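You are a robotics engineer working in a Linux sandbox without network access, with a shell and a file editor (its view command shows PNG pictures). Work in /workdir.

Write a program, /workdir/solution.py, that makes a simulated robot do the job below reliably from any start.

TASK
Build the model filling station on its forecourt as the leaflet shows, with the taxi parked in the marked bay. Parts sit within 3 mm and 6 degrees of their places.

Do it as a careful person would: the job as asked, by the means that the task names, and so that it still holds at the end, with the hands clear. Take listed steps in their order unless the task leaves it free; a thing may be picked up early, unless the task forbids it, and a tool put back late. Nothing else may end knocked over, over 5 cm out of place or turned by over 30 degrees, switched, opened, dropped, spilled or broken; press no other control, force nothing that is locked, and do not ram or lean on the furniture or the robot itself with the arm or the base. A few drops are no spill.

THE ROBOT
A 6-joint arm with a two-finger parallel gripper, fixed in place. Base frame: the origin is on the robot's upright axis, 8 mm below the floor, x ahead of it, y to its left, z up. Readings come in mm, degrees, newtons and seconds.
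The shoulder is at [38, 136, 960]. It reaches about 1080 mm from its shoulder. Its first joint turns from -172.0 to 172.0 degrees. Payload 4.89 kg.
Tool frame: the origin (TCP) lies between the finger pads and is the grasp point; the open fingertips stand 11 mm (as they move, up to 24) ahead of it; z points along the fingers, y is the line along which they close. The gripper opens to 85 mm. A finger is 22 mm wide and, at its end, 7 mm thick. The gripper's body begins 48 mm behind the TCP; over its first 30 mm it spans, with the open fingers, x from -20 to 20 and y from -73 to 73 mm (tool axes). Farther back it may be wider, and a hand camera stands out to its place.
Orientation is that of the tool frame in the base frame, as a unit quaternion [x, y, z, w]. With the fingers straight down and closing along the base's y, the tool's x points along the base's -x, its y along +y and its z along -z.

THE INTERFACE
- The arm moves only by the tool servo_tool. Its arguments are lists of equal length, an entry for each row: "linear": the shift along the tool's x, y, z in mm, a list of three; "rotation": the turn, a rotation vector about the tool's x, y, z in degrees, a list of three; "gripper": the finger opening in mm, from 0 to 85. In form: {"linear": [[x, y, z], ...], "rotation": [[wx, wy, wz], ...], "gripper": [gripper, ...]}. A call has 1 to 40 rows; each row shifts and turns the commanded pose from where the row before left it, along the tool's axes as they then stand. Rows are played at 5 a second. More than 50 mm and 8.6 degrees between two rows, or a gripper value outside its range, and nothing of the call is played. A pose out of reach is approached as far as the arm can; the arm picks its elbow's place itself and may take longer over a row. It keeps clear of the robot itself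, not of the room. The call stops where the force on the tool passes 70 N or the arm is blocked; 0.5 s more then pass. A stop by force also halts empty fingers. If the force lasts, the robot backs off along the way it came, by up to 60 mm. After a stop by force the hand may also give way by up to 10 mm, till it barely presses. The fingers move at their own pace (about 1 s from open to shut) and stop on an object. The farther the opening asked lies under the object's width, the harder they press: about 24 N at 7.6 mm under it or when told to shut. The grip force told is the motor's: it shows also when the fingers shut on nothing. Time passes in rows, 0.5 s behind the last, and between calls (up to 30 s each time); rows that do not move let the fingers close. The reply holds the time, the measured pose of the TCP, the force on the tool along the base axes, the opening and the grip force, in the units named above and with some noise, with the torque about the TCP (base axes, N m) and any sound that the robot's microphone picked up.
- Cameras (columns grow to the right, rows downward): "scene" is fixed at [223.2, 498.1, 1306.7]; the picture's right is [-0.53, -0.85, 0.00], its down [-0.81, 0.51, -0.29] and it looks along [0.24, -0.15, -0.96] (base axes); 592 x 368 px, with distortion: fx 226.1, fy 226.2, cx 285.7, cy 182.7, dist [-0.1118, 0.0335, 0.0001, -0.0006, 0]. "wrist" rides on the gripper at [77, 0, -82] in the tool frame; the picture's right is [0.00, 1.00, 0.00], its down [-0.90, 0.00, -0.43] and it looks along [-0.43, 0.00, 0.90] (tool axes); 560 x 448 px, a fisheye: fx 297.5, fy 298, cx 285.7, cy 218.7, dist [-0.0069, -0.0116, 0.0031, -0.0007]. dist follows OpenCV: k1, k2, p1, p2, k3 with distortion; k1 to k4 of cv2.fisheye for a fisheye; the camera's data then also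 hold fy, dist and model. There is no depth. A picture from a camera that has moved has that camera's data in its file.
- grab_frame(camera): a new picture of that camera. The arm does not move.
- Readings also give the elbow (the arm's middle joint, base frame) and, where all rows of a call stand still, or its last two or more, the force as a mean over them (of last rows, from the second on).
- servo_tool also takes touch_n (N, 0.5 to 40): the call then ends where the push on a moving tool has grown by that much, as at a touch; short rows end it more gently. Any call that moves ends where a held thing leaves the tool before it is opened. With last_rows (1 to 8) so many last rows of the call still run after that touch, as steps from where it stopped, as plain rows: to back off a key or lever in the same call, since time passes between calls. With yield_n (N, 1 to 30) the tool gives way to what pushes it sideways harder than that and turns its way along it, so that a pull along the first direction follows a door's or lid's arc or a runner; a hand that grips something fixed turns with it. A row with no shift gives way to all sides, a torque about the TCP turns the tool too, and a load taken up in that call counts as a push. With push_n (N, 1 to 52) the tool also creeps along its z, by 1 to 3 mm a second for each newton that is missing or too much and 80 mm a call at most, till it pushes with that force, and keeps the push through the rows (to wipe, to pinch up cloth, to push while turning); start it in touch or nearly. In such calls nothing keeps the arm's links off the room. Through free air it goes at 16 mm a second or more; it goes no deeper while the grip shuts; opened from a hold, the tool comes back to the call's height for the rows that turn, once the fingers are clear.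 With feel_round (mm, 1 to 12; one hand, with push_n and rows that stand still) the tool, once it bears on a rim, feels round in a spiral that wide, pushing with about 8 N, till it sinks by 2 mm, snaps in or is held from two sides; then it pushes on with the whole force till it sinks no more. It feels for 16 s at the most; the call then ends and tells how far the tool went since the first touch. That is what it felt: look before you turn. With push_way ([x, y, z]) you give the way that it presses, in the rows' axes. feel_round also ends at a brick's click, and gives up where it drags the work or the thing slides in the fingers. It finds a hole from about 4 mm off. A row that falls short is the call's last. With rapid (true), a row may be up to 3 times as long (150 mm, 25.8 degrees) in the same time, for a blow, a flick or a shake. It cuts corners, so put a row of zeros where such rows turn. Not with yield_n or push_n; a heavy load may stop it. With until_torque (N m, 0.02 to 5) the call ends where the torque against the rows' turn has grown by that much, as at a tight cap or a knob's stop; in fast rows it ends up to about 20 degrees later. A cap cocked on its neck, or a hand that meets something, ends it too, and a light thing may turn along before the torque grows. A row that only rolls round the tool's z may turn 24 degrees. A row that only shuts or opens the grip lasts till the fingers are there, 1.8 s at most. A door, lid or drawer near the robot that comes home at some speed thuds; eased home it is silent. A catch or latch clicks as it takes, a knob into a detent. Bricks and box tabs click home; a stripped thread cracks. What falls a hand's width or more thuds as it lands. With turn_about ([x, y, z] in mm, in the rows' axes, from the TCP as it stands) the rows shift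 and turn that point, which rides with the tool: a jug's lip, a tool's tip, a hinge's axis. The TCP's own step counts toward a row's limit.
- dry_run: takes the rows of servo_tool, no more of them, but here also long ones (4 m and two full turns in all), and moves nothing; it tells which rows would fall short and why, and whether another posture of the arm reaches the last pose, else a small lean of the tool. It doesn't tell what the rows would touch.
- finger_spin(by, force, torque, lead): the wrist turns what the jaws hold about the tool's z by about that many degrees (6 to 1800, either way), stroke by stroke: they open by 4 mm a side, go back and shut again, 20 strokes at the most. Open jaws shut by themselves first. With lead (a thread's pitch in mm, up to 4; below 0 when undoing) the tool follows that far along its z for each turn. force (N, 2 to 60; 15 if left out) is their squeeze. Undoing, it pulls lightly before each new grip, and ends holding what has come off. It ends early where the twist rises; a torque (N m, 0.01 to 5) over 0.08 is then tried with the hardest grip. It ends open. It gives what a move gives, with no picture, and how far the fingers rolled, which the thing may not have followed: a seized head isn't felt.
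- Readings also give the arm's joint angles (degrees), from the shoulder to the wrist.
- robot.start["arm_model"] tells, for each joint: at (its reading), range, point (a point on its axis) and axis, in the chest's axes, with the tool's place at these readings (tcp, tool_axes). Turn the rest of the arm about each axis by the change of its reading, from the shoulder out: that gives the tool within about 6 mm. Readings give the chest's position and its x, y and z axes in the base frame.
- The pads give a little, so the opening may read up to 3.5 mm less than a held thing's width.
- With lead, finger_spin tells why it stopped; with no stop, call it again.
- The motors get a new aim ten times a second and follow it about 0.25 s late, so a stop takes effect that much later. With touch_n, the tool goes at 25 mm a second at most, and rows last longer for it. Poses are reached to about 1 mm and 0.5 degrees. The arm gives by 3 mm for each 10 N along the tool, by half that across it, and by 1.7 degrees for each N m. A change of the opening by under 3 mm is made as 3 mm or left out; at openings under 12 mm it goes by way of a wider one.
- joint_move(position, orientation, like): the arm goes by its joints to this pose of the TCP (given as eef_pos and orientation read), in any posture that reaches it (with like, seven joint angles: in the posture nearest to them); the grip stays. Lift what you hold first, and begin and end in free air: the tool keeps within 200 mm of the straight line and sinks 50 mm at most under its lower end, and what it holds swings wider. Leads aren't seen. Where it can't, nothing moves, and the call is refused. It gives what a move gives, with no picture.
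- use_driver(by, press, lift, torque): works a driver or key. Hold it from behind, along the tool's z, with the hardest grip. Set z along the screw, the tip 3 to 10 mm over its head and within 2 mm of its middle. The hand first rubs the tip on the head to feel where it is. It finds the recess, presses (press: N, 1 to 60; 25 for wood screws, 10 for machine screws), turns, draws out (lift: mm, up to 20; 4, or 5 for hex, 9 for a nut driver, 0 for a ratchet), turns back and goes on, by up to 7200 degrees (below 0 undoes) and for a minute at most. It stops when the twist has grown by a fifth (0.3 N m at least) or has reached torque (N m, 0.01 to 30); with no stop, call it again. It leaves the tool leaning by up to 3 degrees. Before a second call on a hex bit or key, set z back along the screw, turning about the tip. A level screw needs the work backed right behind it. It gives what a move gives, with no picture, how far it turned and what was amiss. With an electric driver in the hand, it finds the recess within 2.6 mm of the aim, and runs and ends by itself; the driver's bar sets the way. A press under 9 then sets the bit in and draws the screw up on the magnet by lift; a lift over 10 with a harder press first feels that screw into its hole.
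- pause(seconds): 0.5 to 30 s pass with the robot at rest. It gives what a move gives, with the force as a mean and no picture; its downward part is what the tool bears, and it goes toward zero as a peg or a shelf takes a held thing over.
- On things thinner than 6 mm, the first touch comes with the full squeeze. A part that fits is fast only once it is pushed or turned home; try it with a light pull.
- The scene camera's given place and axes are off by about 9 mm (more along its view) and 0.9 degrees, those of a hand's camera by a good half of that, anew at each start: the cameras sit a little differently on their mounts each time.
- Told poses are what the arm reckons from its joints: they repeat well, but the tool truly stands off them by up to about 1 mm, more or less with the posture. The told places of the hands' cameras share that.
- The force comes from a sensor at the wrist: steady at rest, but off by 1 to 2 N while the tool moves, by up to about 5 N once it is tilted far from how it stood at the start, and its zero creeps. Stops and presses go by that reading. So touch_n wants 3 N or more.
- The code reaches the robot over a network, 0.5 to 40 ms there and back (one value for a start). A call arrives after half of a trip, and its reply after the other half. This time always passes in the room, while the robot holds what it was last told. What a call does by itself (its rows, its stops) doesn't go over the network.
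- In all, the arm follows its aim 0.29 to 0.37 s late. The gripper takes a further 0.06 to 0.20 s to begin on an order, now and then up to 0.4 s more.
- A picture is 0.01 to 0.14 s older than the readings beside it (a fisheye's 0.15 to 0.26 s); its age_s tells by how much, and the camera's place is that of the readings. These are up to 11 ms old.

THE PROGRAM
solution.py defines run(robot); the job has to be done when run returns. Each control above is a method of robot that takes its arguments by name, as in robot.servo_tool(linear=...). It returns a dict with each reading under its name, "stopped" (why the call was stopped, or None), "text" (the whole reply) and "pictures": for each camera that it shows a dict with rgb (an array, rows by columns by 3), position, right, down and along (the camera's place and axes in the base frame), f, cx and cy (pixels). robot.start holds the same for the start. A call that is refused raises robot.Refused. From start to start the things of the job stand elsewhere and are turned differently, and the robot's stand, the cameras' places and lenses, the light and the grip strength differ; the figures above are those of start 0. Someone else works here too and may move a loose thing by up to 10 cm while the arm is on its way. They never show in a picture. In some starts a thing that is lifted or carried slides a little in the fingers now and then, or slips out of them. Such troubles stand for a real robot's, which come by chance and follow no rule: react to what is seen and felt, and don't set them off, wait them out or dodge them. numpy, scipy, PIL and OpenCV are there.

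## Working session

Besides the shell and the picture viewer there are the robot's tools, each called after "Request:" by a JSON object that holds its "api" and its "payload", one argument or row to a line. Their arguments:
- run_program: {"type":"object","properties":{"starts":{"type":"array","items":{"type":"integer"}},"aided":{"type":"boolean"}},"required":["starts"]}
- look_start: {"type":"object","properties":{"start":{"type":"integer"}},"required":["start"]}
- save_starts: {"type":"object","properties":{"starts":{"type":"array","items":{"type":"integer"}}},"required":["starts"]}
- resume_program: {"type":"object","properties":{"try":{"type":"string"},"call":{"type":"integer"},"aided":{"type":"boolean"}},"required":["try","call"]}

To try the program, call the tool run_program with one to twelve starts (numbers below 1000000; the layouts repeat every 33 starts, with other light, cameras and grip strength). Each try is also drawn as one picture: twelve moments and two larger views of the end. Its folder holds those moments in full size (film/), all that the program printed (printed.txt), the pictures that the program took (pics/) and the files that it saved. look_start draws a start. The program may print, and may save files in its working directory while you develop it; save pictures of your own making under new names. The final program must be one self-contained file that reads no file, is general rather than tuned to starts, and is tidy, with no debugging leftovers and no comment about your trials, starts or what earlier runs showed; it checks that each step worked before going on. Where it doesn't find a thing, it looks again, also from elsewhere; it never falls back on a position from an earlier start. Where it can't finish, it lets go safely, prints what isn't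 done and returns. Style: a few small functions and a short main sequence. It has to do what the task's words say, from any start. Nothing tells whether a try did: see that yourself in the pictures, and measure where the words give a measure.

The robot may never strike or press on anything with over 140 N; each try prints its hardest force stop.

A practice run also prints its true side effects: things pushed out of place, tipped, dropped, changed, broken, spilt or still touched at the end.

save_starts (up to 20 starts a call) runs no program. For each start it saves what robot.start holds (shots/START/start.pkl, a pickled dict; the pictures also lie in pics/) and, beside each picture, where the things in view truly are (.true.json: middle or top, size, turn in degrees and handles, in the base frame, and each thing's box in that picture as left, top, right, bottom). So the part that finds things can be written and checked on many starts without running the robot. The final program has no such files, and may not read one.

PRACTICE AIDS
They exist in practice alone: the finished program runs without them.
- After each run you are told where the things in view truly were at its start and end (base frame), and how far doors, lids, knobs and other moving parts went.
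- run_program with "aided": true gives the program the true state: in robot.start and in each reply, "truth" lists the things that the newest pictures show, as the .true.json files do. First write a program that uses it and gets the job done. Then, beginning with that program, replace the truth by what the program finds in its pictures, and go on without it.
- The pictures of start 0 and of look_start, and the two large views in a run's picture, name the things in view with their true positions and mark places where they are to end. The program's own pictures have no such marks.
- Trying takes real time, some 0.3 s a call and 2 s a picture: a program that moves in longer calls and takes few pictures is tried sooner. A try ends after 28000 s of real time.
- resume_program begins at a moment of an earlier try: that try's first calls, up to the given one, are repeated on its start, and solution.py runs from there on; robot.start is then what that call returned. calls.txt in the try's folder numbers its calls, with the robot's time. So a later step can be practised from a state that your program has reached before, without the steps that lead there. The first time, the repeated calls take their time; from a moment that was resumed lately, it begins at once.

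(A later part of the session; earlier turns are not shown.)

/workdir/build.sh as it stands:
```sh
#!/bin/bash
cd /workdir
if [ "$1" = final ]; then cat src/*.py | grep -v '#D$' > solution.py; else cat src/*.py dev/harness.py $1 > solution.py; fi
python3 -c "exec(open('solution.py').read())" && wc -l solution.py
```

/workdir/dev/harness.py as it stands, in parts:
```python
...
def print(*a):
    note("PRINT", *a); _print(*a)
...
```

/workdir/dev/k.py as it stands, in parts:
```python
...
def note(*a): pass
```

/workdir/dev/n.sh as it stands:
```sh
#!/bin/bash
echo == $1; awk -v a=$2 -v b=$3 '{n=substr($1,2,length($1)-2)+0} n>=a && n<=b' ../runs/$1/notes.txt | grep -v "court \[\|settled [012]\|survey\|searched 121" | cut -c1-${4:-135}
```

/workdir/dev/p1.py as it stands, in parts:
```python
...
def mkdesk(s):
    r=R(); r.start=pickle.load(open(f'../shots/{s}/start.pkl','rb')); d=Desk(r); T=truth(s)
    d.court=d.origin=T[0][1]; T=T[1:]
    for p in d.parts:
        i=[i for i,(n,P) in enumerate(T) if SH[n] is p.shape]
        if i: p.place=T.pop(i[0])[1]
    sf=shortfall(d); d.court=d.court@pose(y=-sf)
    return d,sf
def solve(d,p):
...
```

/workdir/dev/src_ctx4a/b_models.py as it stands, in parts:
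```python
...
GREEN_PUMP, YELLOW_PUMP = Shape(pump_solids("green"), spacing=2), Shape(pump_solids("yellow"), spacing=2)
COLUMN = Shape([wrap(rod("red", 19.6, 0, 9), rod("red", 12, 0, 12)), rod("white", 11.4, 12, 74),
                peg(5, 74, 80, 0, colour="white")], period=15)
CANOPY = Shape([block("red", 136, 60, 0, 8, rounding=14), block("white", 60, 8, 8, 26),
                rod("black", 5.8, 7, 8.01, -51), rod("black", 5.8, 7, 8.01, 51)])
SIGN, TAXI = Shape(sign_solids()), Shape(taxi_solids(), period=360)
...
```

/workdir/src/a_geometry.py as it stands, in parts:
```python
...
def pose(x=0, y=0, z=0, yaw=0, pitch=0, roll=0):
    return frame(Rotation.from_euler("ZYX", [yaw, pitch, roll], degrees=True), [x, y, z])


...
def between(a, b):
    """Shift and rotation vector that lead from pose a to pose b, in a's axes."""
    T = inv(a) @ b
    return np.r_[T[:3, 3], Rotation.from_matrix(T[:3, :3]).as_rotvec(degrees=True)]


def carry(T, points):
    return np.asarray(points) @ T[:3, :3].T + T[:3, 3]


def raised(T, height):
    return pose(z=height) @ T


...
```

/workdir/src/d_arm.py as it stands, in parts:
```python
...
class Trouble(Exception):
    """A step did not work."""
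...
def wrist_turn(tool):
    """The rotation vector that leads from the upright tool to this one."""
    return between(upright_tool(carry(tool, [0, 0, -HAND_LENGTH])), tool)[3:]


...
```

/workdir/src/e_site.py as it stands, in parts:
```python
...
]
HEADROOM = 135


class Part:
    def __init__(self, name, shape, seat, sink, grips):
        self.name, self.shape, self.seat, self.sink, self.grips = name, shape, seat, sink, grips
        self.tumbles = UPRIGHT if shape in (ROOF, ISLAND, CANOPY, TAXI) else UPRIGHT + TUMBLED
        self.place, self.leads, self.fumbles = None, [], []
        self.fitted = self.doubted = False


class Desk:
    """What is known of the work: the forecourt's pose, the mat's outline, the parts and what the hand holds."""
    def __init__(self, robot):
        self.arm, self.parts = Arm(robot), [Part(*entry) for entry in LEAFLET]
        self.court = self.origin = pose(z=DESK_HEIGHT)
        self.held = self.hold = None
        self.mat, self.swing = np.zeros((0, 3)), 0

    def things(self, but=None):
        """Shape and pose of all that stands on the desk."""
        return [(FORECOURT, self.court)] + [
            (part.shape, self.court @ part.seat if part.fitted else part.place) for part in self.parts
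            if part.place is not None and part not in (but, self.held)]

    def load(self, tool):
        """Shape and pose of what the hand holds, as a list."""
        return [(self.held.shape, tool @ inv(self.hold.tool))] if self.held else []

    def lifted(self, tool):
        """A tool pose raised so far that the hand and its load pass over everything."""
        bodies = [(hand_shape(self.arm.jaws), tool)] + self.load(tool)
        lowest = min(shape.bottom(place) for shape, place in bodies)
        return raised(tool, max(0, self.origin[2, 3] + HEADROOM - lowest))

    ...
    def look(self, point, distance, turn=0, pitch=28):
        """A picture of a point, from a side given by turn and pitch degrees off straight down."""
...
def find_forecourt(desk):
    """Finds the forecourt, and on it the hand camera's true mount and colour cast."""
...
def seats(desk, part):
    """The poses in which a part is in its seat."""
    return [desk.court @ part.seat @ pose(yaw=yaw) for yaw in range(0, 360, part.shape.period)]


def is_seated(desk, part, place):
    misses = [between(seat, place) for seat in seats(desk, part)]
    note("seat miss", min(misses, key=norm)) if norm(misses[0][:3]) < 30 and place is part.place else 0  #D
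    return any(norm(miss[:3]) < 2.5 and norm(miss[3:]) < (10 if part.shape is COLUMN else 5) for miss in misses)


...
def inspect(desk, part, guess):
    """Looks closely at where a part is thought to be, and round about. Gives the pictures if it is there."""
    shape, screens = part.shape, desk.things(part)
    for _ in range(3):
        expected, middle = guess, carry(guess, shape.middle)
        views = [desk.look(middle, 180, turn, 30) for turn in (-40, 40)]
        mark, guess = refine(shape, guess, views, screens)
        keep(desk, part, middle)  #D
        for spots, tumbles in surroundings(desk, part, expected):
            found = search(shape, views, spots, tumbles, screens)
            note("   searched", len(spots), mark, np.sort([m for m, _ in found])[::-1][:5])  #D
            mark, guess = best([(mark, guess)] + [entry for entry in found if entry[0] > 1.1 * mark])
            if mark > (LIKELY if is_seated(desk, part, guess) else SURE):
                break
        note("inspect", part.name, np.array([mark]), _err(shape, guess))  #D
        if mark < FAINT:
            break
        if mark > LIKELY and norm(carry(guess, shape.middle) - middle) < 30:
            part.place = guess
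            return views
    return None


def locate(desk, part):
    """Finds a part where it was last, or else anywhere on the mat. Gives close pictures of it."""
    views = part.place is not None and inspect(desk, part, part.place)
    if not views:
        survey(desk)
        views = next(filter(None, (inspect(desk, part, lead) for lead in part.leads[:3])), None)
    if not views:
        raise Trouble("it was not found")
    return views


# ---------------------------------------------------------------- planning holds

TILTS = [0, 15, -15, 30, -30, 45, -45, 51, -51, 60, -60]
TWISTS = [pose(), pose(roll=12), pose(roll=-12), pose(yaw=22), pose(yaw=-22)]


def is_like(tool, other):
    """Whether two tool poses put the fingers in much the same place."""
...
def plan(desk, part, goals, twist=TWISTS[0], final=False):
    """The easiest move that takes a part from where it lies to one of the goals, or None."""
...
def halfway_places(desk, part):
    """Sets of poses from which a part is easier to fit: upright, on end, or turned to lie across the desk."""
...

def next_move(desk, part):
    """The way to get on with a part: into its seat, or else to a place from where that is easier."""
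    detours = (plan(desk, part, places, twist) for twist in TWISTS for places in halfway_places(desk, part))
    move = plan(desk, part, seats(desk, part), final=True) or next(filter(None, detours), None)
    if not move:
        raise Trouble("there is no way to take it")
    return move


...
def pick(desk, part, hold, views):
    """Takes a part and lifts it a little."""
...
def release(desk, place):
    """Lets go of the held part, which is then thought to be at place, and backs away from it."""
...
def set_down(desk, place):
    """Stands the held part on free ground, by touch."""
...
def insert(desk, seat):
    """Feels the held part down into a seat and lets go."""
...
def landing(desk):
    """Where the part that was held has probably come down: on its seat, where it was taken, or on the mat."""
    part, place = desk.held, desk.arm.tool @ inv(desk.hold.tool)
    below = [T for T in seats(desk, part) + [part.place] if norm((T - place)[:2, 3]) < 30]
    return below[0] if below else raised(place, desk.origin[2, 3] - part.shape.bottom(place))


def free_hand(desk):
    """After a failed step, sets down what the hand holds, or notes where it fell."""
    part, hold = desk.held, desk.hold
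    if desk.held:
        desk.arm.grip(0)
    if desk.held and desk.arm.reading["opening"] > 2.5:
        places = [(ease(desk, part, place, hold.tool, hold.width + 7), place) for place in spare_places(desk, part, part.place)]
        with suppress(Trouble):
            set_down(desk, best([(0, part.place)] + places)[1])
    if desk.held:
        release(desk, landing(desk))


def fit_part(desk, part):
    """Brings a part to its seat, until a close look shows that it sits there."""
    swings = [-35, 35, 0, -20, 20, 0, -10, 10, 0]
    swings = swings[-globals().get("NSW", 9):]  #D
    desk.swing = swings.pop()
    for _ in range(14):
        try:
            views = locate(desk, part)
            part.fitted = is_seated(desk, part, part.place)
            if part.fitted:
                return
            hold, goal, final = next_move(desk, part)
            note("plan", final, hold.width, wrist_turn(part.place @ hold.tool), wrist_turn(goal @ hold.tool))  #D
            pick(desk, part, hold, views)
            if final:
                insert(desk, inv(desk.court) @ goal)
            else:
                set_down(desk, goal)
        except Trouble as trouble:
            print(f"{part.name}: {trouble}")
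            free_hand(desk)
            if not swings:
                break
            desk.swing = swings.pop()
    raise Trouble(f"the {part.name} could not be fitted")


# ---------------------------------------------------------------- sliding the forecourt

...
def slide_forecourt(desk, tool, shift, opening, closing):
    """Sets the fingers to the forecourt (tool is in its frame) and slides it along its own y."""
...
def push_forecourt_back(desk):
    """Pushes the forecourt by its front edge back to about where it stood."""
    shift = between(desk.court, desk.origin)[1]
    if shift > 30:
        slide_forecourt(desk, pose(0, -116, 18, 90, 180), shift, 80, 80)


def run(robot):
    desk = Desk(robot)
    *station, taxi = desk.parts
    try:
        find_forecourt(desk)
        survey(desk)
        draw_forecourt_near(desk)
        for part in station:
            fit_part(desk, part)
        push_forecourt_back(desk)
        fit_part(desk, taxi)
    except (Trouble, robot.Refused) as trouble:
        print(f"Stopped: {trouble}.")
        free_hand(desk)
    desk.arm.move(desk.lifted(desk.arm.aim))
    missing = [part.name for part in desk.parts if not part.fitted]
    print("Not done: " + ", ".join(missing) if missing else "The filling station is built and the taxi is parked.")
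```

View /workdir/dev/m.png

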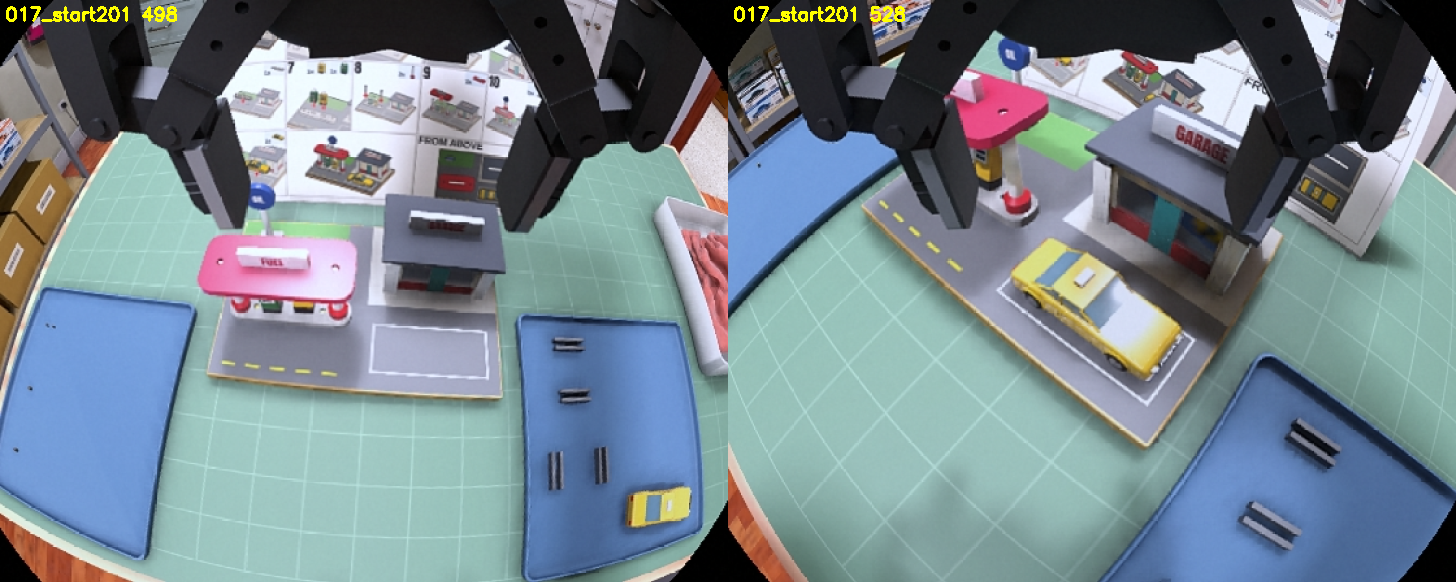

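```bash
cd /workdir/dev && cat > t9.py <<'E'
import pickle,sys,glob
import numpy as np
for f in sorted(glob.glob(f'../runs/{sys.argv[1]}/log.pkl')):
    start,LOG=pickle.load(open(f,'rb'))
    for i,(n,kw,r) in enumerate(LOG):
        if kw.get('touch_n')==20:
            out=[]
            for j in range(i-1,min(i+3,len(LOG))):
                T=LOG[j][2].get('truth') or []
                out.append(''.join(f"{t['name'].split()[0][0]}{t['tilt']} " for t in T if t['tilt'] and 'leaflet' not in t['name']))
            print(f.split('/')[2],i+1,'push' if kw['gripper'][0]>50 else 'pull',round(np.linalg.norm(np.sum(kw['linear'],0))),r['contact_force'],LOG[i+1][2]['contact_force'],r['stopped'],bool(r.get('truth')),out)
E
python3 t9.py "0*"
```

```text
009_start1 34 pull 20 [1.2, 1.5, -0.3] [-0.7, 1.0, -0.2] None True ['', '', '', '']
009_start11 37 pull 95 [0.2, 0.7, 0.3] [-0.3, 0.8, 0.7] None True ['', 'm1 ', '', '']
009_start12 37 pull 75 [-0.4, 1.9, 0.3] [0.0, 1.0, 0.4] None True ['', '', '', '']
009_start3 34 pull 35 [1.9, 0.2, 1.1] [0.2, -0.2, 1.1] None True ['', '', '', '']
009_start8 37 pull 60 [0.2, 0.5, -2.2] [0.8, 0.2, -1.2] None True ['', '', '', '']
011_start12 52 pull 88 [1.2, 2.4, 1.1] [0.1, 1.8, 0.8] None True ['', '', '', '']
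011_start12 501 push 80 [-5.7, -4.9, 1.9] [-5.5, -4.7, 1.8] None True ['', '', '', '']
011_start3 49 pull 48 [0.5, 0.5, 0.6] [0.2, -0.4, 1.2] None True ['', '', '', '']
011_start3 494 push 40 [-5.0, -5.9, 1.5] [-5.1, -5.6, 1.7] None True ['', '', '', '']
011_start35 49 pull 23 [1.4, 1.3, 0.1] [-0.4, 0.1, 0.0] None True ['', '', '', '']
011_start39 49 pull 43 [0.4, -0.1, 0.4] [0.5, -0.9, 0.2] None True ['', '', '', '']
011_start39 454 push 39 [-5.1, -5.7, 1.1] [-5.0, -5.7, 0.9] None True ['', '', '', '']
011_start40 52 pull 103 [-0.5, -0.9, -0.6] [0.2, -1.3, 0.1] None True ['', '', '', '']
011_start40 459 push 99 [-4.4, -4.4, 3.0] [-4.4, -4.1, 2.4] None True ['', '', '', '']
011_start42 49 pull 28 [0.2, 0.8, 0.5] [-0.1, -0.7, 0.4] None True ['', '', '', '']
011_start43 49 pull 113 [0.1, 1.2, -1.2] [-0.3, 0.3, -0.3] None True ['', '', '', '']
011_start43 474 push 105 [-5.8, -4.1, 0.9] [-5.4, -3.8, 0.9] None True ['', '', '', '']
011_start46 52 pull 48 [2.7, -0.7, 0.9] [0.7, -0.5, 0.5] None True ['', '', '', '']
011_start46 480 push 45 [-4.6, -5.0, -0.1] [-4.6, -4.8, -0.2] None True ['', '', '', '']
011_start47 58 pull 98 [1.1, 0.9, 0.4] [0.0, -0.4, -0.1] None True ['', '', '', '']
011_start47 485 push 90 [-5.2, -4.8, 1.3] [-5.1, -4.6, 1.3] None True ['', '', '', '']
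011_start48 49 pull 88 [2.1, 0.4, -1.4] [1.3, 0.3, -0.3] None True ['', '', '', '']
011_start48 483 push 81 [-3.9, -5.3, 1.9] [-4.1, -5.3, 1.9] None True ['', '', '', '']
011_start8 52 pull 73 [0.7, 0.7, -1.6] [0.6, 0.2, -1.5] None True ['', '', '', '']
011_start8 455 push 67 [-4.8, -5.5, 0.8] [-4.3, -5.4, 0.7] None True ['', '', '', '']
012_start67 49 pull 33 [0.2, 0.4, 0.5] [-0.5, 0.4, 0.4] None True ['', '', '', '']
012_start68 49 pull 23 [2.3, 1.7, -0.7] [0.5, 0.2, -1.0] None True ['', '', '', '']
012_start72 49 pull 43 [1.2, 2.2, -0.3] [0.3, 0.7, -0.9] None True ['', '', '', '']
012_start75 49 pull 28 [1.7, 2.4, 1.3] [1.0, 0.4, 0.7] None True ['', '', '', '']
012_start77 52 pull 108 [0.4, 1.1, -1.3] [0.3, 0.2, -0.9] None True ['', '', '', '']
012_start79 49 pull 48 [0.0, -1.0, 0.3] [-0.2, -1.0, 0.0] None True ['', '', '', '']
012_start80 52 pull 93 [-0.4, 1.1, -0.4] [-0.5, 0.8, 0.4] None True ['', '', '', '']
014_start100 49 pull 23 [1.6, 0.0, -0.1] [-0.3, -0.4, 0.3] None True ['', '', '', '']
014_start102 49 pull 48 [0.5, 1.0, 0.8] [-0.1, 0.5, 1.2] None True ['', '', '', '']
014_start106 49 pull 103 [2.2, 1.8, 0.4] [0.8, 0.2, 0.2] None True ['', '', '', '']
014_start106 465 push 97 [-5.3, -4.2, 2.2] [-4.9, -4.2, 2.2] None True ['', '', '', '']
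014_start107 49 pull 58 [0.2, -0.5, 0.2] [0.2, -0.8, 1.0] None True ['', 'm1 ', '', '']
014_start107 491 push 53 [-6.0, -7.2, 4.1] [-5.7, -6.9, 4.0] None True ['', '', '', '']
014_start108 49 pull 23 [0.2, 0.7, -0.1] [-1.1, -0.6, 0.0] None True ['', '', '', '']
014_start109 49 pull 103 [-0.3, -0.6, 0.5] [-0.6, -1.0, 0.6] None True ['', '', '', '']
014_start109 469 push 95 [-6.8, -5.7, 1.9] [-6.5, -5.5, 1.9] None True ['', '', '', '']
014_start110 49 pull 108 [0.4, -0.5, -0.3] [1.0, -0.5, 0.9] None True ['', '', '', '']
014_start111 52 pull 83 [-0.4, 0.3, -0.3] [-0.7, 0.9, 0.3] None True ['', '', '', '']
014_start111 524 push 80 [-5.8, -5.5, 1.7] [-6.0, -5.4, 1.6] None True ['', '', '', '']
014_start112 52 pull 48 [0.4, 0.5, 0.0] [0.3, 0.2, 0.0] None True ['', '', '', '']
014_start112 486 push 45 [-5.7, -5.8, 2.5] [-5.8, -6.1, 1.9] None True ['', '', '', '']
014_start114 49 pull 83 [-0.1, 0.5, -0.6] [0.4, -0.2, 0.0] None True ['', '', '', '']
014_start114 494 push 77 [-4.8, -4.5, 1.1] [-5.1, -4.8, 1.0] None True ['', '', '', '']
015_start110 49 pull 108 [1.9, 1.3, 0.6] [0.7, 0.1, -0.3] None True ['', '', '', '']
015_start133 52 pull 28 [-0.5, 0.9, 1.0] [-1.1, -0.7, 0.2] None True ['', '', '', '']
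015_start134 49 pull 13 [1.7, 2.0, 0.1] [-0.4, 0.1, -0.3] None True ['', '', '', '']
015_start138 49 pull 38 [1.7, 0.9, -0.2] [-0.1, -0.4, -0.7] None True ['', '', '', '']
015_start141 52 pull 23 [2.0, 3.1, 1.0] [0.7, 1.2, 0.3] None True ['', '', '', '']
016_start166 49 pull 28 [0.4, 0.7, -2.1] [0.3, 0.8, -0.5] None True ['', '', '', '']
016_start167 49 pull 13 [0.7, 1.2, -0.3] [-0.3, -0.6, 0.1] None True ['', '', '', '']
016_start174 52 pull 23 [0.3, 1.5, -2.8] [-0.7, 0.7, -0.1] None True ['', '', '', '']
017_start199 52 pull 23 [2.7, 2.5, -0.1] [1.4, 0.8, -1.1] None True ['', '', '', '']
017_start200 52 pull 18 [2.0, 2.6, 0.4] [-0.6, 1.0, 0.5] None True ['', '', '', '']
017_start201 52 pull 43 [0.7, 1.1, 0.2] [-0.1, 1.4, 0.2] None True ['', '', '', '']
017_start201 493 push 38 [-5.3, -3.6, 0.2] [-5.3, -3.7, 0.4] None True ['', '', 'y17 ', 'y17 ']
017_start204 49 pull 38 [1.1, 0.5, 1.0] [0.8, 0.1, 0.8] None True ['', '', '', '']
017_start204 480 push 35 [-3.8, -6.1, 0.9] [-3.4, -5.7, 1.2] None True ['', '', '', '']
017_start205 49 pull 103 [3.5, 1.2, 0.1] [0.5, 0.0, -0.8] None True ['', '', '', '']
017_start205 481 push 94 [-5.5, -3.6, 1.4] [-5.8, -3.7, 1.8] None True ['', '', '', '']
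017_start206 49 pull 63 [0.8, 0.4, -1.5] [-0.1, 0.2, -0.9] None True ['', '', '', '']
017_start206 472 push 59 [-4.3, -6.2, 1.1] [-4.2, -6.0, 1.1] None True ['', '', '', '']
017_start207 49 pull 23 [1.0, 1.2, 0.3] [-0.2, -0.3, 0.1] None True ['', '', '', '']
017_start208 49 pull 103 [-0.1, 0.6, 0.6] [0.5, 0.5, 1.0] None True ['', '', '', '']
017_start208 496 push 94 [-5.3, -3.7, 0.1] [-5.4, -3.5, 0.0] None True ['', '', '', '']
017_start209 52 pull 108 [-0.4, 0.9, -2.6] [0.3, -0.4, -0.3] None True ['', '', '', '']
017_start209 486 push 101 [-5.1, -5.6, 1.9] [-5.2, -5.5, 1.7] None True ['', '', '', '']
```

```bash
cd /workdir && sed -n 488,497p runs/017_start201/calls.txt | cut -c1-200; python3 - <<'E'
import pickle
start,LOG=pickle.load(open('runs/017_start201/log.pkl','rb'))
kw=LOG[492][1]
print(kw['linear'][0],kw['rotation'][0],kw['linear'][-1])
print([t for t in LOG[493][2]['truth'] if 'yellow' in t['name']])
open('solution.py','w').write(f'''
import numpy as np
def show(tag,r):
    print(tag,r['t'],r['contact_force'],[(t['name'][:3],t['centre'],t['tilt']) for t in r['truth'] if t['name'] in ('model forecourt','yellow pump') or t['tilt'] and 'leaf' not in t['name']])
def run(robot):
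    show('push',robot.servo_tool(**{kw!r}))
    for i in range(4): show('pause',robot.servo_tool(linear=[[0,0,0]],rotation=[[0,0,0]],gripper=[80.0]))
''')
E
```

```text
488 885.2 s pause
489 885.2 s grab_frame
490 889.1 s servo_tool
491 891.5 s servo_tool
492 892.7 s servo_tool
493 895.2 s servo_tool
494 896.4 s servo_tool
495 898.0 s servo_tool
496 900.6 s servo_tool
497 901.9 s pause
[-4.78785878338833, 6.661338147750939e-15, -1.4210854715202004e-14] [-1.8189607038911424e-21, 1.1298603718115604e-21, 1.397375659778793e-16] [0.0, 1.0658141036401503e-14, 0.0]
[{'name': 'yellow pump', 'centre': [625.0, 594.0, 797.0], 'size': [20.0, 14.0, 50.0], 'yaw': -51.0, 'tilt': 17, 'foot_top_z': [770.0, 823.0]}]
```

Request:
{"api": "resume_program", "payload": {
  "try": "017_start201",
  "call": 492,
  "aided": true
}}

```text
start 201: the program ran to its end; ended at 898 s after 5 calls; force stops 0; side effects: station base is still touched; picture: runs/018_start201/film.png
truly, at the start (base frame, mm): model forecourt middle [676.0, 564.0, 779.0], turned -51.0 degrees; shop counter middle [786.0, 147.0, 764.0], turned -153.0 degrees; long wall middle [792.0, 348.0, 779.0], turned -51.0 degrees; window wall middle [745.0, 311.0, 779.0], turned -51.0 degrees; short wall middle [664.0, 284.0, 779.0], turned -51.0 degrees; short wall middle [701.0, 237.0, 779.0], turned -51.0 degrees; shop roof middle [849.0, 230.0, 763.0], turned -51.0 degrees; pump island middle [378.0, 678.0, 756.0], turned -57.0 degrees; green pump middle [321.0, 604.0, 774.0], turned -41.0 degrees; yellow pump middle [273.0, 668.0, 774.0], turned -61.0 degrees; canopy column middle [293.0, 783.0, 788.0], turned -53.0 degrees; canopy column middle [225.0, 732.0, 788.0], turned -53.0 degrees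; forecourt canopy middle [555.0, 865.0, 757.0], turned -75.0 degrees; pole sign middle [345.0, 784.0, 795.0], turned 20.0 degrees; model taxi middle [707.0, 132.0, 766.0], turned -57.0 degrees; blue parts tray middle [347.0, 711.0, 751.0], turned -53.0 degrees
truly, at the end (base frame, mm): model forecourt middle [671.0, 559.0, 779.0], turned -52.0 degrees; window wall middle [733.0, 508.0, 791.0], turned -52.0 degrees; short wall middle [786.0, 489.0, 791.0], turned -52.0 degrees; shop roof middle [757.0, 526.0, 831.0], turned -53.0 degrees; pump island middle [610.0, 602.0, 768.0], turned -52.0 degrees; green pump middle [599.0, 615.0, 795.0], turned -52.0 degrees; yellow pump middle [621.0, 589.0, 795.0], turned -52.0 degrees; pole sign middle [657.0, 687.0, 807.0], turned -52.0 degrees; model taxi middle [707.0, 132.0, 766.0], turned -57.0 degrees; blue parts tray middle [750.0, 225.0, 751.0], turned -51.0 degrees; blue parts tray middle [347.0, 711.0, 751.0], turned -53.0 degrees; model filling station leaflet middle [870.0, 697.0, 877.0], turned -51.0 degrees; distributor body middle [743.0, 476.0, 396.0], turned -51.0 degrees
push 895.1 [-6.1, -3.5, 0.9] [('mod', [671.0, 559.0, 779.0], 0), ('yel', [620.0, 589.0, 795.0], 0)]
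pause 896.0 [-5.8, -3.5, 0.5] [('mod', [671.0, 559.0, 779.0], 0), ('yel', [620.0, 589.0, 795.0], 0)]
pause 896.8 [-6.1, -3.1, 0.7] [('mod', [671.0, 559.0, 779.0], 0), ('yel', [621.0, 589.0, 795.0], 0)]
pause 897.6 [-6.1, -3.4, 0.2] [('mod', [671.0, 559.0, 779.0], 0), ('yel', [621.0, 589.0, 795.0], 0)]
pause 898.4 [-5.7, -3.7, 0.6] [('mod', [671.0, 559.0, 779.0], 0), ('yel', [621.0, 589.0, 795.0], 0)]
```

```bash
cd /workdir && cat > solution.py <<'E'
import numpy as np
def odd(r):
    return [(t['name'][:3],t['tilt']) for t in r['truth'] if t['tilt'] and 'leaf' not in t['name'] and 'distr' not in t['name']]
def run(robot):
    out=[]
    def go(rows,**k):
        r=robot.servo_tool(linear=[[-x,0,0] for x in rows],rotation=[[0,0,0]]*len(rows),gripper=[80.0]*len(rows),**k)
        out.append(f"{np.linalg.norm(r['contact_force'][:2]):.0f}{odd(r) or ''}")
    go([4])
    for i in range(20):
        go([3,0],touch_n=20)
        for j in range(4): go([0,0,0])
        out.append('|')
    print(' '.join(out))
E
```

```text
(no output)
```

Request:
{"api": "resume_program", "payload": {
  "try": "017_start201",
  "call": 492,
  "aided": true
}}

```text
start 201: the program ran to its end; ended at 1011 s after 101 calls; force stops 0; side effects: station base is still touched; picture: runs/019_start201/film.png
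truly, at the start (base frame, mm): model forecourt middle [676.0, 564.0, 779.0], turned -51.0 degrees; shop counter middle [786.0, 147.0, 764.0], turned -153.0 degrees; long wall middle [792.0, 348.0, 779.0], turned -51.0 degrees; window wall middle [745.0, 311.0, 779.0], turned -51.0 degrees; short wall middle [664.0, 284.0, 779.0], turned -51.0 degrees; short wall middle [701.0, 237.0, 779.0], turned -51.0 degrees; shop roof middle [849.0, 230.0, 763.0], turned -51.0 degrees; pump island middle [378.0, 678.0, 756.0], turned -57.0 degrees; green pump middle [321.0, 604.0, 774.0], turned -41.0 degrees; yellow pump middle [273.0, 668.0, 774.0], turned -61.0 degrees; canopy column middle [293.0, 783.0, 788.0], turned -53.0 degrees; canopy column middle [225.0, 732.0, 788.0], turned -53.0 degrees; forecourt canopy middle [555.0, 865.0, 757.0], turned -75.0 degrees; pole sign middle [345.0, 784.0, 795.0], turned 20.0 degrees; model taxi middle [707.0, 132.0, 766.0], turned -57.0 degrees; blue parts tray middle [347.0, 711.0, 751.0], turned -53.0 degrees
truly, at the end (base frame, mm): model forecourt middle [691.0, 575.0, 779.0], turned -52.0 degrees; window wall middle [752.0, 524.0, 791.0], turned -52.0 degrees; short wall middle [806.0, 505.0, 791.0], turned -52.0 degrees; shop roof middle [776.0, 543.0, 831.0], turned -52.0 degrees; pump island middle [630.0, 618.0, 768.0], turned -52.0 degrees; green pump middle [619.0, 631.0, 795.0], turned -52.0 degrees; yellow pump middle [640.0, 604.0, 795.0], turned -52.0 degrees; pole sign middle [677.0, 704.0, 807.0], turned -52.0 degrees; model taxi middle [707.0, 132.0, 766.0], turned -57.0 degrees; blue parts tray middle [750.0, 225.0, 751.0], turned -51.0 degrees; model filling station leaflet middle [870.0, 697.0, 877.0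], turned -51.0 degrees; blue parts tray middle [347.0, 711.0, 751.0], turned -53.0 degrees; distributor body middle [743.0, 476.0, 396.0], turned -51.0 degrees
1 6 7 6 6 4 | 7 7 7 7 7 | 6 7 6 6 6 | 8 7 7 7 7 | 7 7 7 7 7 | 8 8 8 8 8 | 7 7 7 7 7 | 7 7 7 7 7 | 6 6 6 6 6 | 7 7 7 7 7 | 7 7 8 8 7 | 7 7 7 7 7 | 6 7 7 7 7 | 7 7 7 7 7 | 7 6 6 7 6 | 6 6 6 6 6 | 6 6 6 6 6 | 6 4 4 4 4 | 7 7 7 7 7 | 7 7 7 7 7 |
```

```bash
cd /workdir && cat > solution.py <<'E'
import numpy as np
def odd(r):
    return [(t['name'][:3],t['tilt']) for t in r['truth'] if t['tilt'] and 'leaf' not in t['name'] and 'distr' not in t['name']]
def run(robot):
    out=[]
    def go(rows,**k):
        r=robot.servo_tool(linear=[[-x,0,0] for x in rows],rotation=[[0,0,0]]*len(rows),gripper=[80.0]*len(rows),**k)
        out.append(f"{np.linalg.norm(r['contact_force'][:2]):.0f}{odd(r) or ''}")
    go([5])
    for step in (10,10,10,20,20,20,30,30,30,40,40,40):
        go([-step]); go([step+4])
        go([0,0,0])
        out.append('|')
    print(' '.join(out))
E
```

```text
(no output)
```

Request:
{"api": "resume_program", "payload": {
  "try": "017_start201",
  "call": 492,
  "aided": true
}}

```text
start 201: the program ran to its end; ended at 928 s after 37 calls; force stops 0; side effects: station base is still touched; picture: runs/020_start201/film.png
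truly, at the start (base frame, mm): model forecourt middle [676.0, 564.0, 779.0], turned -51.0 degrees; shop counter middle [786.0, 147.0, 764.0], turned -153.0 degrees; long wall middle [792.0, 348.0, 779.0], turned -51.0 degrees; window wall middle [745.0, 311.0, 779.0], turned -51.0 degrees; short wall middle [664.0, 284.0, 779.0], turned -51.0 degrees; short wall middle [701.0, 237.0, 779.0], turned -51.0 degrees; shop roof middle [849.0, 230.0, 763.0], turned -51.0 degrees; pump island middle [378.0, 678.0, 756.0], turned -57.0 degrees; green pump middle [321.0, 604.0, 774.0], turned -41.0 degrees; yellow pump middle [273.0, 668.0, 774.0], turned -61.0 degrees; canopy column middle [293.0, 783.0, 788.0], turned -53.0 degrees; canopy column middle [225.0, 732.0, 788.0], turned -53.0 degrees; forecourt canopy middle [555.0, 865.0, 757.0], turned -75.0 degrees; pole sign middle [345.0, 784.0, 795.0], turned 20.0 degrees; model taxi middle [707.0, 132.0, 766.0], turned -57.0 degrees; blue parts tray middle [347.0, 711.0, 751.0], turned -53.0 degrees
truly, at the end (base frame, mm): model forecourt middle [682.0, 570.0, 779.0], turned -52.0 degrees; window wall middle [743.0, 519.0, 791.0], turned -52.0 degrees; short wall middle [797.0, 500.0, 791.0], turned -52.0 degrees; shop roof middle [767.0, 537.0, 831.0], turned -52.0 degrees; pump island middle [620.0, 613.0, 768.0], turned -52.0 degrees; green pump middle [609.0, 626.0, 795.0], turned -52.0 degrees; yellow pump middle [630.0, 599.0, 795.0], turned -52.0 degrees; forecourt canopy middle [619.0, 612.0, 856.0], turned -52.0 degrees; pole sign middle [667.0, 698.0, 807.0], turned -52.0 degrees; model taxi middle [707.0, 132.0, 766.0], turned -57.0 degrees; blue parts tray middle [750.0, 225.0, 751.0], turned -51.0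 degrees; blue parts tray middle [347.0, 711.0, 751.0], turned -53.0 degrees; model filling station leaflet middle [870.0, 697.0, 877.0], turned -51.0 degrees; distributor body middle [743.0, 476.0, 396.0], turned -51.0 degrees
3 0 6 7 | 0 7 7 | 1 8 7 | 1 6 6 | 1 5 5 | 0 7 6 | 1 5 6 | 1 6 6 | 0 6 5 | 1 6 7 | 1 5 6 | 1 5 5 |
```

```bash
cd /workdir && for f in runs/01[1-7]*/notes.txt; do if grep -q "plan True 34" $f; then echo $f; grep -A14 "plan True 34" $f | grep "plan\|probe\|load\|seat miss\|PRINT" | cut -c1-130; fi; done | head -70; cat dev/p1.py
```

```text
runs/011_start35/notes.txt
[474] plan True 34 [ -6.1 -14.16 -46.32] [ 0.15 -15. 1.12]
[485] load err[ 0.1 -0.2 0.5] 0.5 tilt 0
[488] load err[ 0.3 0.3 -0.1] 0.5 tilt 0
[493] probe [0 0] [-0.22 0.06 -0.44 0.11 -0.03 -0.14] [-0.3, 0.6, 0.5] True
[501] seat miss [-0.24 0.04 0.88 -0. -0. -0.43]
runs/011_start39/notes.txt
[427] plan True 34 [ 6.7 -29.49 25.01] [ 0.59 -30. 2.2 ]
[437] load err[-0.5 0.5 0.9] -0.3 tilt 0
[440] load err[-0.7 0.1 0.9] -0.3 tilt 0
[442] probe [0 0] [-0.61 -0.13 0.08 0.04 0.2 -0.02] [2.2, -0.4, 0.7] True
[450] seat miss [-0.03 -0.59 0.55 0. -0. -0.14]
runs/011_start43/notes.txt
[446] plan True 34 [ -4.2 -29.8 -15.68] [ 3.79 -29.84 14.13]
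[457] load err[ 0. -0.6 -0.2] 0.4 tilt 0
[460] load err[-0.6 -0.6 0.3] 0.4 tilt 0
[462] probe [0 0] [-0.18 0.33 -0.04 0.04 -0.14 0.04] [-0.7, 1.6, -0.1] True
[470] seat miss [ 0.36 -0.29 0.53 0. 0. -0.66]
runs/011_start47/notes.txt
[456] plan True 34 [ -5.86 -29.61 -21.87] [ 0.13 -30. 0.49]
[468] load err[-0.6 0.9 0.7] 0.6 tilt 0
[471] load err[-0.4 0.9 0.3] 0.6 tilt 0
[473] probe [0 0] [-0.17 0.28 -0.05 0.19 -0.12 -0.05] [-0.3, -0.3, 1.1] True
[481] seat miss [ 0.21 0.16 0.3 -0. 0. -0.32]
runs/012_start72/notes.txt
[397] plan True 34 [ 6.89 -29.47 25.7 ] [ 0.64 -30. 2.4 ]
[408] PRINT pole sign: test drop
[417] plan True 34 [ 7. -29.46 26.7 ] [ 0.64 -29.99 2.4 ]
[427] load err[ 0.4 -0.7 0.7] -0.6 mytilt 0 tilt 0
[430] load err[ 0.8 -0.2 -0.1] -0.7 mytilt 0 tilt 0
[432] probe [0 0] [-0.27 -0.07 -0.5 0.17 0.15 0.07] [-2.0, -0.6, 0.3] True
[440] seat miss [-0.3 0.49 0.66 0. 0. -0.17]
runs/012_start77/notes.txt
[352] plan True 34 [ 10.83 -28.67 40.42] [ 0.08 -30. 0.31]
[364] PRINT pole sign: test drop
[379] PRINT pole sign: there is no way to take it
[385] PRINT pole sign: there is no way to take it
runs/014_start109/notes.txt
[439] plan True 34 [ -4.15 -29.81 -15.49] [ 3.77 -29.84 14.08]
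[449] load err[-1.7 0.7 -0.4] 1.0 mytilt 0 tilt 0
[452] load err[-1.6 0.9 -0.1] 1.0 mytilt 0 tilt 0
[457] probe [0 0] [-0.94 0.12 -0.63 0.01 -0.05 0.23] [-0.6, -1.9, 1.8] True
[465] seat miss [-0.03 -0.64 0.25 0. 0. -0.86]
runs/015_start110/notes.txt
[773] plan True 34 [ 11.05 -28.62 41.25] [ 0.03 -30. 0.13]
[783] load err[-0.2 -0.4 -0.3] -0.7 mytilt 0 tilt 0
[787] load err[-0.3 -0.9 -0.4] -0.7 mytilt 0 tilt 0
[790] PRINT pole sign: test drop
[796] seat miss [-0.43 -0.19 0.47 0. -0. -1.91]
runs/015_start138/notes.txt
[520] plan True 34 [ 6.8 -29.48 25.39] [ 0.63 -29.99 2.37]
[530] load err[-0.1 -0.3 -0. ] -0.6 mytilt 0 tilt 1
[533] PRINT pole sign: test drop
[539] seat miss [-0.23 -0.2 0.6 0. -0. 0.65]
[545] plan True 38 [-0. -0. 60.28] [ 0. 0. 78.04]
runs/017_start204/notes.txt
[452] plan True 34 [ 6.62 -29.51 24.72] [ 0.43 -30. 1.6 ]
[462] load err[ 0.9 -1.1 -1.4] 0.1 mytilt 0 tilt 0
[466] load err[ 1.1 -0.2 -1. ] 0.1 mytilt 0 tilt 0
[468] probe [0 0] [ 0.33 0.02 -0.07 -0.17 -0.08 0.2 ] [1.9, 0.6, 1.4] True
[476] seat miss [0.09 0.25 0.84 0. 0. 0.22]
runs/017_start208/notes.txt
[458] plan True 34 [ -4.1 -29.81 -15.31] [ 3.67 -29.85 13.69]
[468] load err[-0.4 -0.6 -0. ] 0.5 mytilt 0 tilt 0
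[472] load err[ 0.4 -0.4 -0.2] 0.5 mytilt 0 tilt 0
[478] probe [0 0] [-3.86 -0.38 -5.37 -0.03 0.16 -0.13] [0.0, 1.0, 1.1] True
[481] probe [0. 3.2] [-3.39 0.23 -5.99 0.07 -0.06 -0.04] [0.1, 0.9, 2.0] True
[484] probe [0 0] [ 0.07 0.47 -0.83 -0.14 -0.13 0.01] [0.1, 0.7, 2.0] True
runs/017_start209/notes.txt
[456] plan True 34 [ 10.89 -28.66 40.65] [ -0.15 -30. -0.56]
from lib import *
class R: pass
def mkdesk(s):
    r=R(); r.start=pickle.load(open(f'../shots/{s}/start.pkl','rb')); d=Desk(r); T=truth(s)
    d.court=d.origin=T[0][1]; T=T[1:]
    for p in d.parts:
        i=[i for i,(n,P) in enumerate(T) if SH[n] is p.shape]
        if i: p.place=T.pop(i[0])[1]
    sf=shortfall(d); d.court=d.court@pose(y=-sf)
    return d,sf
def solve(d,p):
    out=[]
    for k in range(5):
        try: m=next_move(d,p)
        except Trouble: return out+['FAIL']
        t=lambda P:round(np.degrees(np.arccos(np.clip(-(P@m.hold.taking)[2,2],-1,1))))
        out.append(f"{m.hold.width}:{t(p.place)}/{t(m.goal)}"+('F' if m.final and norm(between(p.place,m.goal)[3:])>120 else ''))
        p.place=m.goal
        if m.final: return out
    return out+['LOOP']
if __name__=='__main__':
  for s in range(16):
    d,sf=mkdesk(s); o=[]; t=time.time()
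    for p in d.parts:
        if p.name=='taxi' and sf>30: d.court=d.origin
        o.append('>'.join(solve(d,p)).replace(':0/0','') if p.place is not None else '?'); p.fitted=True
    print(s,sf,*o,round(time.time()-t,1))
```

```bash
cd /workdir/dev && cat > p7.py <<'E'
from p1 import *
left=float(sys.argv[1])
for s in range(16):
    d,sf=mkdesk(s); o=[]; t=time.time()
    if sf<=left: continue
    for p in d.parts:
        if p.name=='pump island': d.court=d.origin@pose(y=-left); o.append('||')
        o.append('>'.join(solve(d,p)).replace(':0/0','') if p.place is not None else '?'); p.fitted=True
    print(s,sf,*o,round(time.time()-t,1))
E
python3 p7.py 35 & python3 p7.py 20 > p7b.txt; wait; echo; cat p7b.txt; ./n.sh 017_start209 486 540
```

```text
7 95 14 5 5 5 5 8 || 30 14 14 11 11 8 8:30/30>34:15/15 38 28.0
8 55 40 5 5 5 5 8 || 30 14 14 11 11 8 8:30/30 38 21.9
10 100 14 5 5 5 5 8 || 30 14 14 11:15/15 11 8:15/15 34:30/30 38 14.6
11 95 14 5 5 5 5 8:15/15 || 30 14 14 11 11 60:45/45>8 34:30/30 38 24.6
12 75 40 5 5 5 5 8 || 30 14 14 11 11 60:30/30 8:45/45>34:15/15F 38F 34.7
14 80 14 5 5 5 5 8 || 30 14 14 11 11 8 34:30/30 38 44.8
15 75 14 5 5 5 5 8 || 30 14 14 11 11 8 34:45/45>34:15/15 38 24.2

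3 35 14 5 5 5 5 8 || 30 14 14 11 11 8:30/30 8:15/15 38 19.4
6 35 40 5 5 5 5 8 || 30 14 14 11 11 8 34:30/30 38 26.0
7 95 14 5 5 5 5 8 || 30 14 14 11 11 8 8:30/30>34:15/15 38 23.7
8 55 40 5 5 5 5 8 || 30 14 14 11 11 8 8:30/30 38 22.8
10 100 14 5 5 5 5 8 || 30 14 14 11:15/15 11 8:15/15 34:30/30 38 17.6
11 95 14 5 5 5 5 8:15/15 || 30 14 14 11 11 60:45/45>8 34:30/30 38 46.2
12 75 40 5 5 5 5 8 || 30 14 14 11 11 60:30/30 8:45/45>34:15/15F 38F 28.0
13 35 14 5 5 5 5 8 || 30 14 14 11 11 60:45/45>8 8:30/30 38 13.5
14 80 14 5 5 5 5 8 || 30 14 14 11 11 8 34:30/30 38 7.0
15 75 14 5 5 5 5 8 || 30 14 14 11 11 8 34:45/45>34:15/15 38 7.3
== 017_start209
[491] slid 101.35 [ 0.35 -6.45 0.24 0.02 -0. -0.28]
[497] inspect taxi [0.39] err[-0.3 0.3 -0.6] -0.8 mytilt 0 tilt 0
[497] plan True 38 [-0. -0. 48.39] [ 0. -0. 76.7]
[500] last look 0.48 err[-0.4 0.5 -0.6] -0.6 mytilt 0 tilt 0
[504] PRINT taxi: the fingers met something
[510] inspect taxi [0.38] err[-0.2 0.5 -0.7] -0.9 mytilt 0 tilt 0
[510] plan True 38 [-0. -0. 48.5] [ 0. -0. 76.7]
[513] last look 0.47 err[-0.3 0.5 -0.8] -0.6 mytilt 0 tilt 0
[516] gripped 38.40 34.00 [-2.1, -0.6, 9.1] [-0.65 -0.66 -3.32 0.17 -0.19 0.34]
[520] load err[-0.8 -0. 0.8] 0.1 mytilt 0 tilt 1
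[524] load err[-0.5 -0.2 1.3] 0.1 mytilt 0 tilt 1
[527] probe [0 0] [-0.2 0.07 -2.12 0.11 -0.11 0.15] [0.7, -0.3, 0.0] True
[535] inspect taxi [0.35] err[ 0.5 0.9 -1.2] -0.3 mytilt 0 tilt 0
[535] seat miss [-0.24 0.46 -0.35 0. 0. -0.3 ]
[536] PRINT The filling station is built and the taxi is parked.
[536] cpu 107.73
```

```bash
cd /workdir && python3 --version && cp -r src dev/src_ctx5a && python3 - <<'E'
f='src/e_site.py'; s=open(f).read()
def rep(a,b):
    global s
    assert s.count(a)==1,(s.count(a),a)
    s=s.replace(a,b)
rep('''HEADROOM = 135
''','''HEADROOM = 135
SHELTERED = (GREEN_PUMP, YELLOW_PUMP, COLUMN)
WOBBLY = SHELTERED + (CANOPY, SIGN)
''')
rep('''        self.fitted = self.doubted = False
''','''        self.fitted = self.doubted = False
        self.steps = self.setbacks = 0
''')
rep('''        self.mat, self.swing = np.zeros((0, 3)), 0
''','''        self.mat, self.swing, self.shaken = np.zeros((0, 3)), 0, False
''')
rep('''    def load(self, tool):''','''    def cover(self, part):
        """The canopy, if it is over a part's seat."""
        canopy = next(other for other in self.parts if other.shape is CANOPY)
        up = canopy.place is not None and norm((canopy.place - self.court @ canopy.seat)[:2, 3]) < 60
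        return canopy if up and part.shape in SHELTERED else None

    def load(self, tool):''')
rep('''    shape, screens = part.shape, desk.things(part)
    for _ in range(3):
        expected, middle = guess, carry(guess, shape.middle)
        views = [desk.look(middle, 180, turn, 30) for turn in (-40, 40)]
''','''    shape, screens = part.shape, desk.things(part)
    turn, pitch = (25, 55) if desk.cover(part) else (40, 30)
    for _ in range(3):
        expected, middle = guess, carry(guess, shape.middle)
        views = [desk.look(middle, 180, side * turn, pitch) for side in (-1, 1)]
''')
rep('''        raise Trouble("it was not found")
    return views
''','''        raise Trouble("it was not found")
    return views


def review(desk):
    """Looks whether the fitted parts that stand loosely on pegs are still in their seats."""
    desk.shaken = False
    for part in desk.parts:
        if part.fitted and part.shape in WOBBLY and inspect(desk, part, desk.court @ part.seat):
            part.fitted = is_seated(desk, part, part.place)
''')
rep('''def next_move(desk, part):
    """The way to get on with a part: into its seat, or else to a place from where that is easier."""
    detours = (plan(desk, part, places, twist) for twist in TWISTS for places in halfway_places(desk, part))
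    move = plan(desk, part, seats(desk, part), final=True) or next(filter(None, detours), None)
''','''def next_move(desk, part, aside):
    """The way to get on with a part: into its seat, or else aside, to a place from where that is easier."""
    detours = (plan(desk, part, places, twist) for twist in TWISTS for places in halfway_places(desk, part))
    move = not aside and plan(desk, part, seats(desk, part), final=True) or next(filter(None, detours), None)
''')
rep('''    if desk.held:
        release(desk, landing(desk))
''','''    if desk.held:
        release(desk, landing(desk))
        desk.shaken = True
''')
a=s.index('def fit_part'); b=s.index('# ---------------------------------------------------------------- sliding')
s=s[:a]+'''def bring(desk, part, views, aside=False):
    """Takes a part and puts it into its seat or on free ground."""
    hold, goal, final = next_move(desk, part, aside)
    note("plan", final, hold.width, wrist_turn(part.place @ hold.tool), wrist_turn(goal @ hold.tool))  #D
    part.fitted = False
    pick(desk, part, hold, views)
    if final:
        insert(desk, inv(desk.court) @ goal)
    else:
        set_down(desk, goal)


def advance(desk, part):
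    """Looks whether a part is in its seat and does what comes next. A fall and the last part call for a review."""
    views, cover = locate(desk, part), desk.cover(part)
    part.fitted = is_seated(desk, part, part.place)
    if desk.shaken or all(other.fitted for other in desk.parts):
        review(desk)
    elif not part.fitted and cover:
        bring(desk, cover, locate(desk, cover), aside=True)
    elif not part.fitted:
        bring(desk, part, views)


# After each setback a part is looked at from other sides, turned by so many degrees.
SWINGS = [0, 10, -10, 0, 20, -20, 0, 35, -35]


def build(desk, parts):
    """Works on the first part that is not in its seat, until there is none."""
    while part := next((part for part in parts if not part.fitted), None):
        if part.setbacks == len(SWINGS) or part.steps == 20:
            raise Trouble(f"the {part.name} could not be fitted")
        part.steps, desk.swing = part.steps + 1, SWINGS[part.setbacks]
        try:
            advance(desk, part)
        except Trouble as trouble:
            print(f"{part.name}: {trouble}")
            part.setbacks += 1
            free_hand(desk)


'''+s[b:]
rep('''    """Pushes the forecourt by its front edge back to about where it stood."""
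    shift = between(desk.court, desk.origin)[1]
    if shift > 30:
        slide_forecourt(desk, pose(0, -116, 18, 90, 180), shift, 80, 80)
''','''    """Pushes the forecourt by its front edge back near to where it stood, as far as the last seats allow."""
    for _ in range(3):
        shift = between(desk.court, desk.origin)[1]
        if shift > 42:
            slide_forecourt(desk, pose(0, -116, 18, 90, 180), shift - 28, 80, 80)
''')
rep('''    *station, taxi = desk.parts
''','''    shop = desk.parts[:6]
''')
rep('''        for part in station:
            fit_part(desk, part)
        push_forecourt_back(desk)
        fit_part(desk, taxi)
''','''        build(desk, shop)
        push_forecourt_back(desk)
        build(desk, desk.parts)
''')
open(f,'w').write(s)
E
cat > dev/x6.py <<'E'
def _run(robot):
    desk = Desk(robot)
    desk.arm.mount = desk.arm.told_mount
    desk.arm.move(raised(desk.arm.aim, 200))
    globals()['mat_bearing'] = lambda p: 40
    if 'scene' not in robot.start['pictures']: robot.start['pictures']['scene'] = None
    find_forecourt(desk)
    for p in desk.parts[:13]: p.fitted, p.place = True, desk.court @ p.seat
    build(desk, desk.parts)
    desk.arm.move(desk.lifted(desk.arm.aim))
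    print([p.name for p in desk.parts if not p.fitted])
_run0 = run
def run(robot):
    if 'wrist' not in (robot.start.get('pictures') or {}):
        robot.start['pictures'] = robot.grab_frame(camera='wrist')['pictures']
    _run0(robot)
E
./build.sh dev/x6.py
```

```text
Python 3.13.15
1319 solution.py
```

Request:
{"api": "resume_program", "payload": {
  "try": "017_start201",
  "call": 495,
  "aided": true
}}

```text
start 201: the program ran to its end; ended at 939 s after 23 calls; force stops 0; side effects: none; picture: runs/021_start201/film.png
truly, at the start (base frame, mm): model forecourt middle [676.0, 564.0, 779.0], turned -51.0 degrees; shop counter middle [786.0, 147.0, 764.0], turned -153.0 degrees; long wall middle [792.0, 348.0, 779.0], turned -51.0 degrees; window wall middle [745.0, 311.0, 779.0], turned -51.0 degrees; short wall middle [664.0, 284.0, 779.0], turned -51.0 degrees; short wall middle [701.0, 237.0, 779.0], turned -51.0 degrees; shop roof middle [849.0, 230.0, 763.0], turned -51.0 degrees; pump island middle [378.0, 678.0, 756.0], turned -57.0 degrees; green pump middle [321.0, 604.0, 774.0], turned -41.0 degrees; yellow pump middle [273.0, 668.0, 774.0], turned -61.0 degrees; canopy column middle [293.0, 783.0, 788.0], turned -53.0 degrees; canopy column middle [225.0, 732.0, 788.0], turned -53.0 degrees; forecourt canopy middle [555.0, 865.0, 757.0], turned -75.0 degrees; pole sign middle [345.0, 784.0, 795.0], turned 20.0 degrees; model taxi middle [707.0, 132.0, 766.0], turned -57.0 degrees; blue parts tray middle [347.0, 711.0, 751.0], turned -53.0 degrees
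truly, at the end (base frame, mm): model forecourt middle [672.0, 559.0, 779.0], turned -52.0 degrees; shop counter middle [761.0, 530.0, 776.0], turned 128.0 degrees; long wall middle [782.0, 546.0, 791.0], turned -52.0 degrees; window wall middle [734.0, 508.0, 791.0], turned -52.0 degrees; short wall middle [787.0, 490.0, 791.0], turned -52.0 degrees; shop roof middle [758.0, 527.0, 831.0], turned -52.0 degrees; pump island middle [610.0, 603.0, 768.0], turned -52.0 degrees; green pump middle [600.0, 616.0, 795.0], turned -52.0 degrees; yellow pump middle [626.0, 595.0, 797.0], turned -51.0 degrees; canopy column middle [642.0, 563.0, 809.0], turned -59.0 degrees; canopy column middle [579.0, 643.0, 809.0], turned -54.0 degrees; forecourt canopy middle [611.0, 602.0, 856.0], turned -52.0 degrees; pole sign middle [658.0, 688.0, 807.0], turned -52.0 degrees; model taxi middle [707.0, 132.0, 766.0], turned -57.0 degrees
Traceback (most recent call last):
  File "solution.py", line 1298, in run
    try: _run(Recorder(robot))
         ~~~~^^^^^^^^^^^^^^^^^
  File "solution.py", line 1310, in _run
    find_forecourt(desk)
    ~~~~~~~~~~~~~~^^^^^^
  File "solution.py", line 833, in find_forecourt
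    raise Trouble("the forecourt was not found")
<run_path>.Trouble: the forecourt was not found
```

```bash
cd /workdir && cat > dev/mkres.py <<'E'
"""mkres.py RUN CALL [code]: writes dev/x6.py, which restores the program's state at that call and goes on"""
import pickle,sys,numpy as np
K=[k for k in pickle.load(open(f'/workdir/runs/{sys.argv[1]}/kept.pkl','rb')) if k[0]>=int(sys.argv[2])][0]
L=lambda a: None if a is None else np.asarray(a).tolist()
open('/workdir/dev/x6.py','w').write(f'''
def _run(robot):
    desk = Desk(robot); A = np.array; arm = desk.arm
    desk.court, desk.origin, desk.mat, arm.mount, arm.gains = map(A, {[L(x) for x in K[3:8]]})
    for p, (pl, f) in zip(desk.parts, {[(L(p),bool(f)) for p,f in K[8]]}): p.place, p.fitted = A(pl), f
    arm.move(desk.lifted(arm.aim))
    {sys.argv[3] if len(sys.argv)>3 else ''}
    build(desk, desk.parts)
    arm.move(desk.lifted(arm.aim))
    print([p.name for p in desk.parts if not p.fitted])
_run0 = run
def run(robot):
    if 'wrist' not in (robot.start.get('pictures') or {{}}):
        robot.start['pictures'] = robot.grab_frame(camera='wrist')['pictures']
    _run0(robot)
''')
E
python3 dev/mkres.py 017_start201 495 && ./build.sh dev/x6.py
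```

```text
1318 solution.py
```

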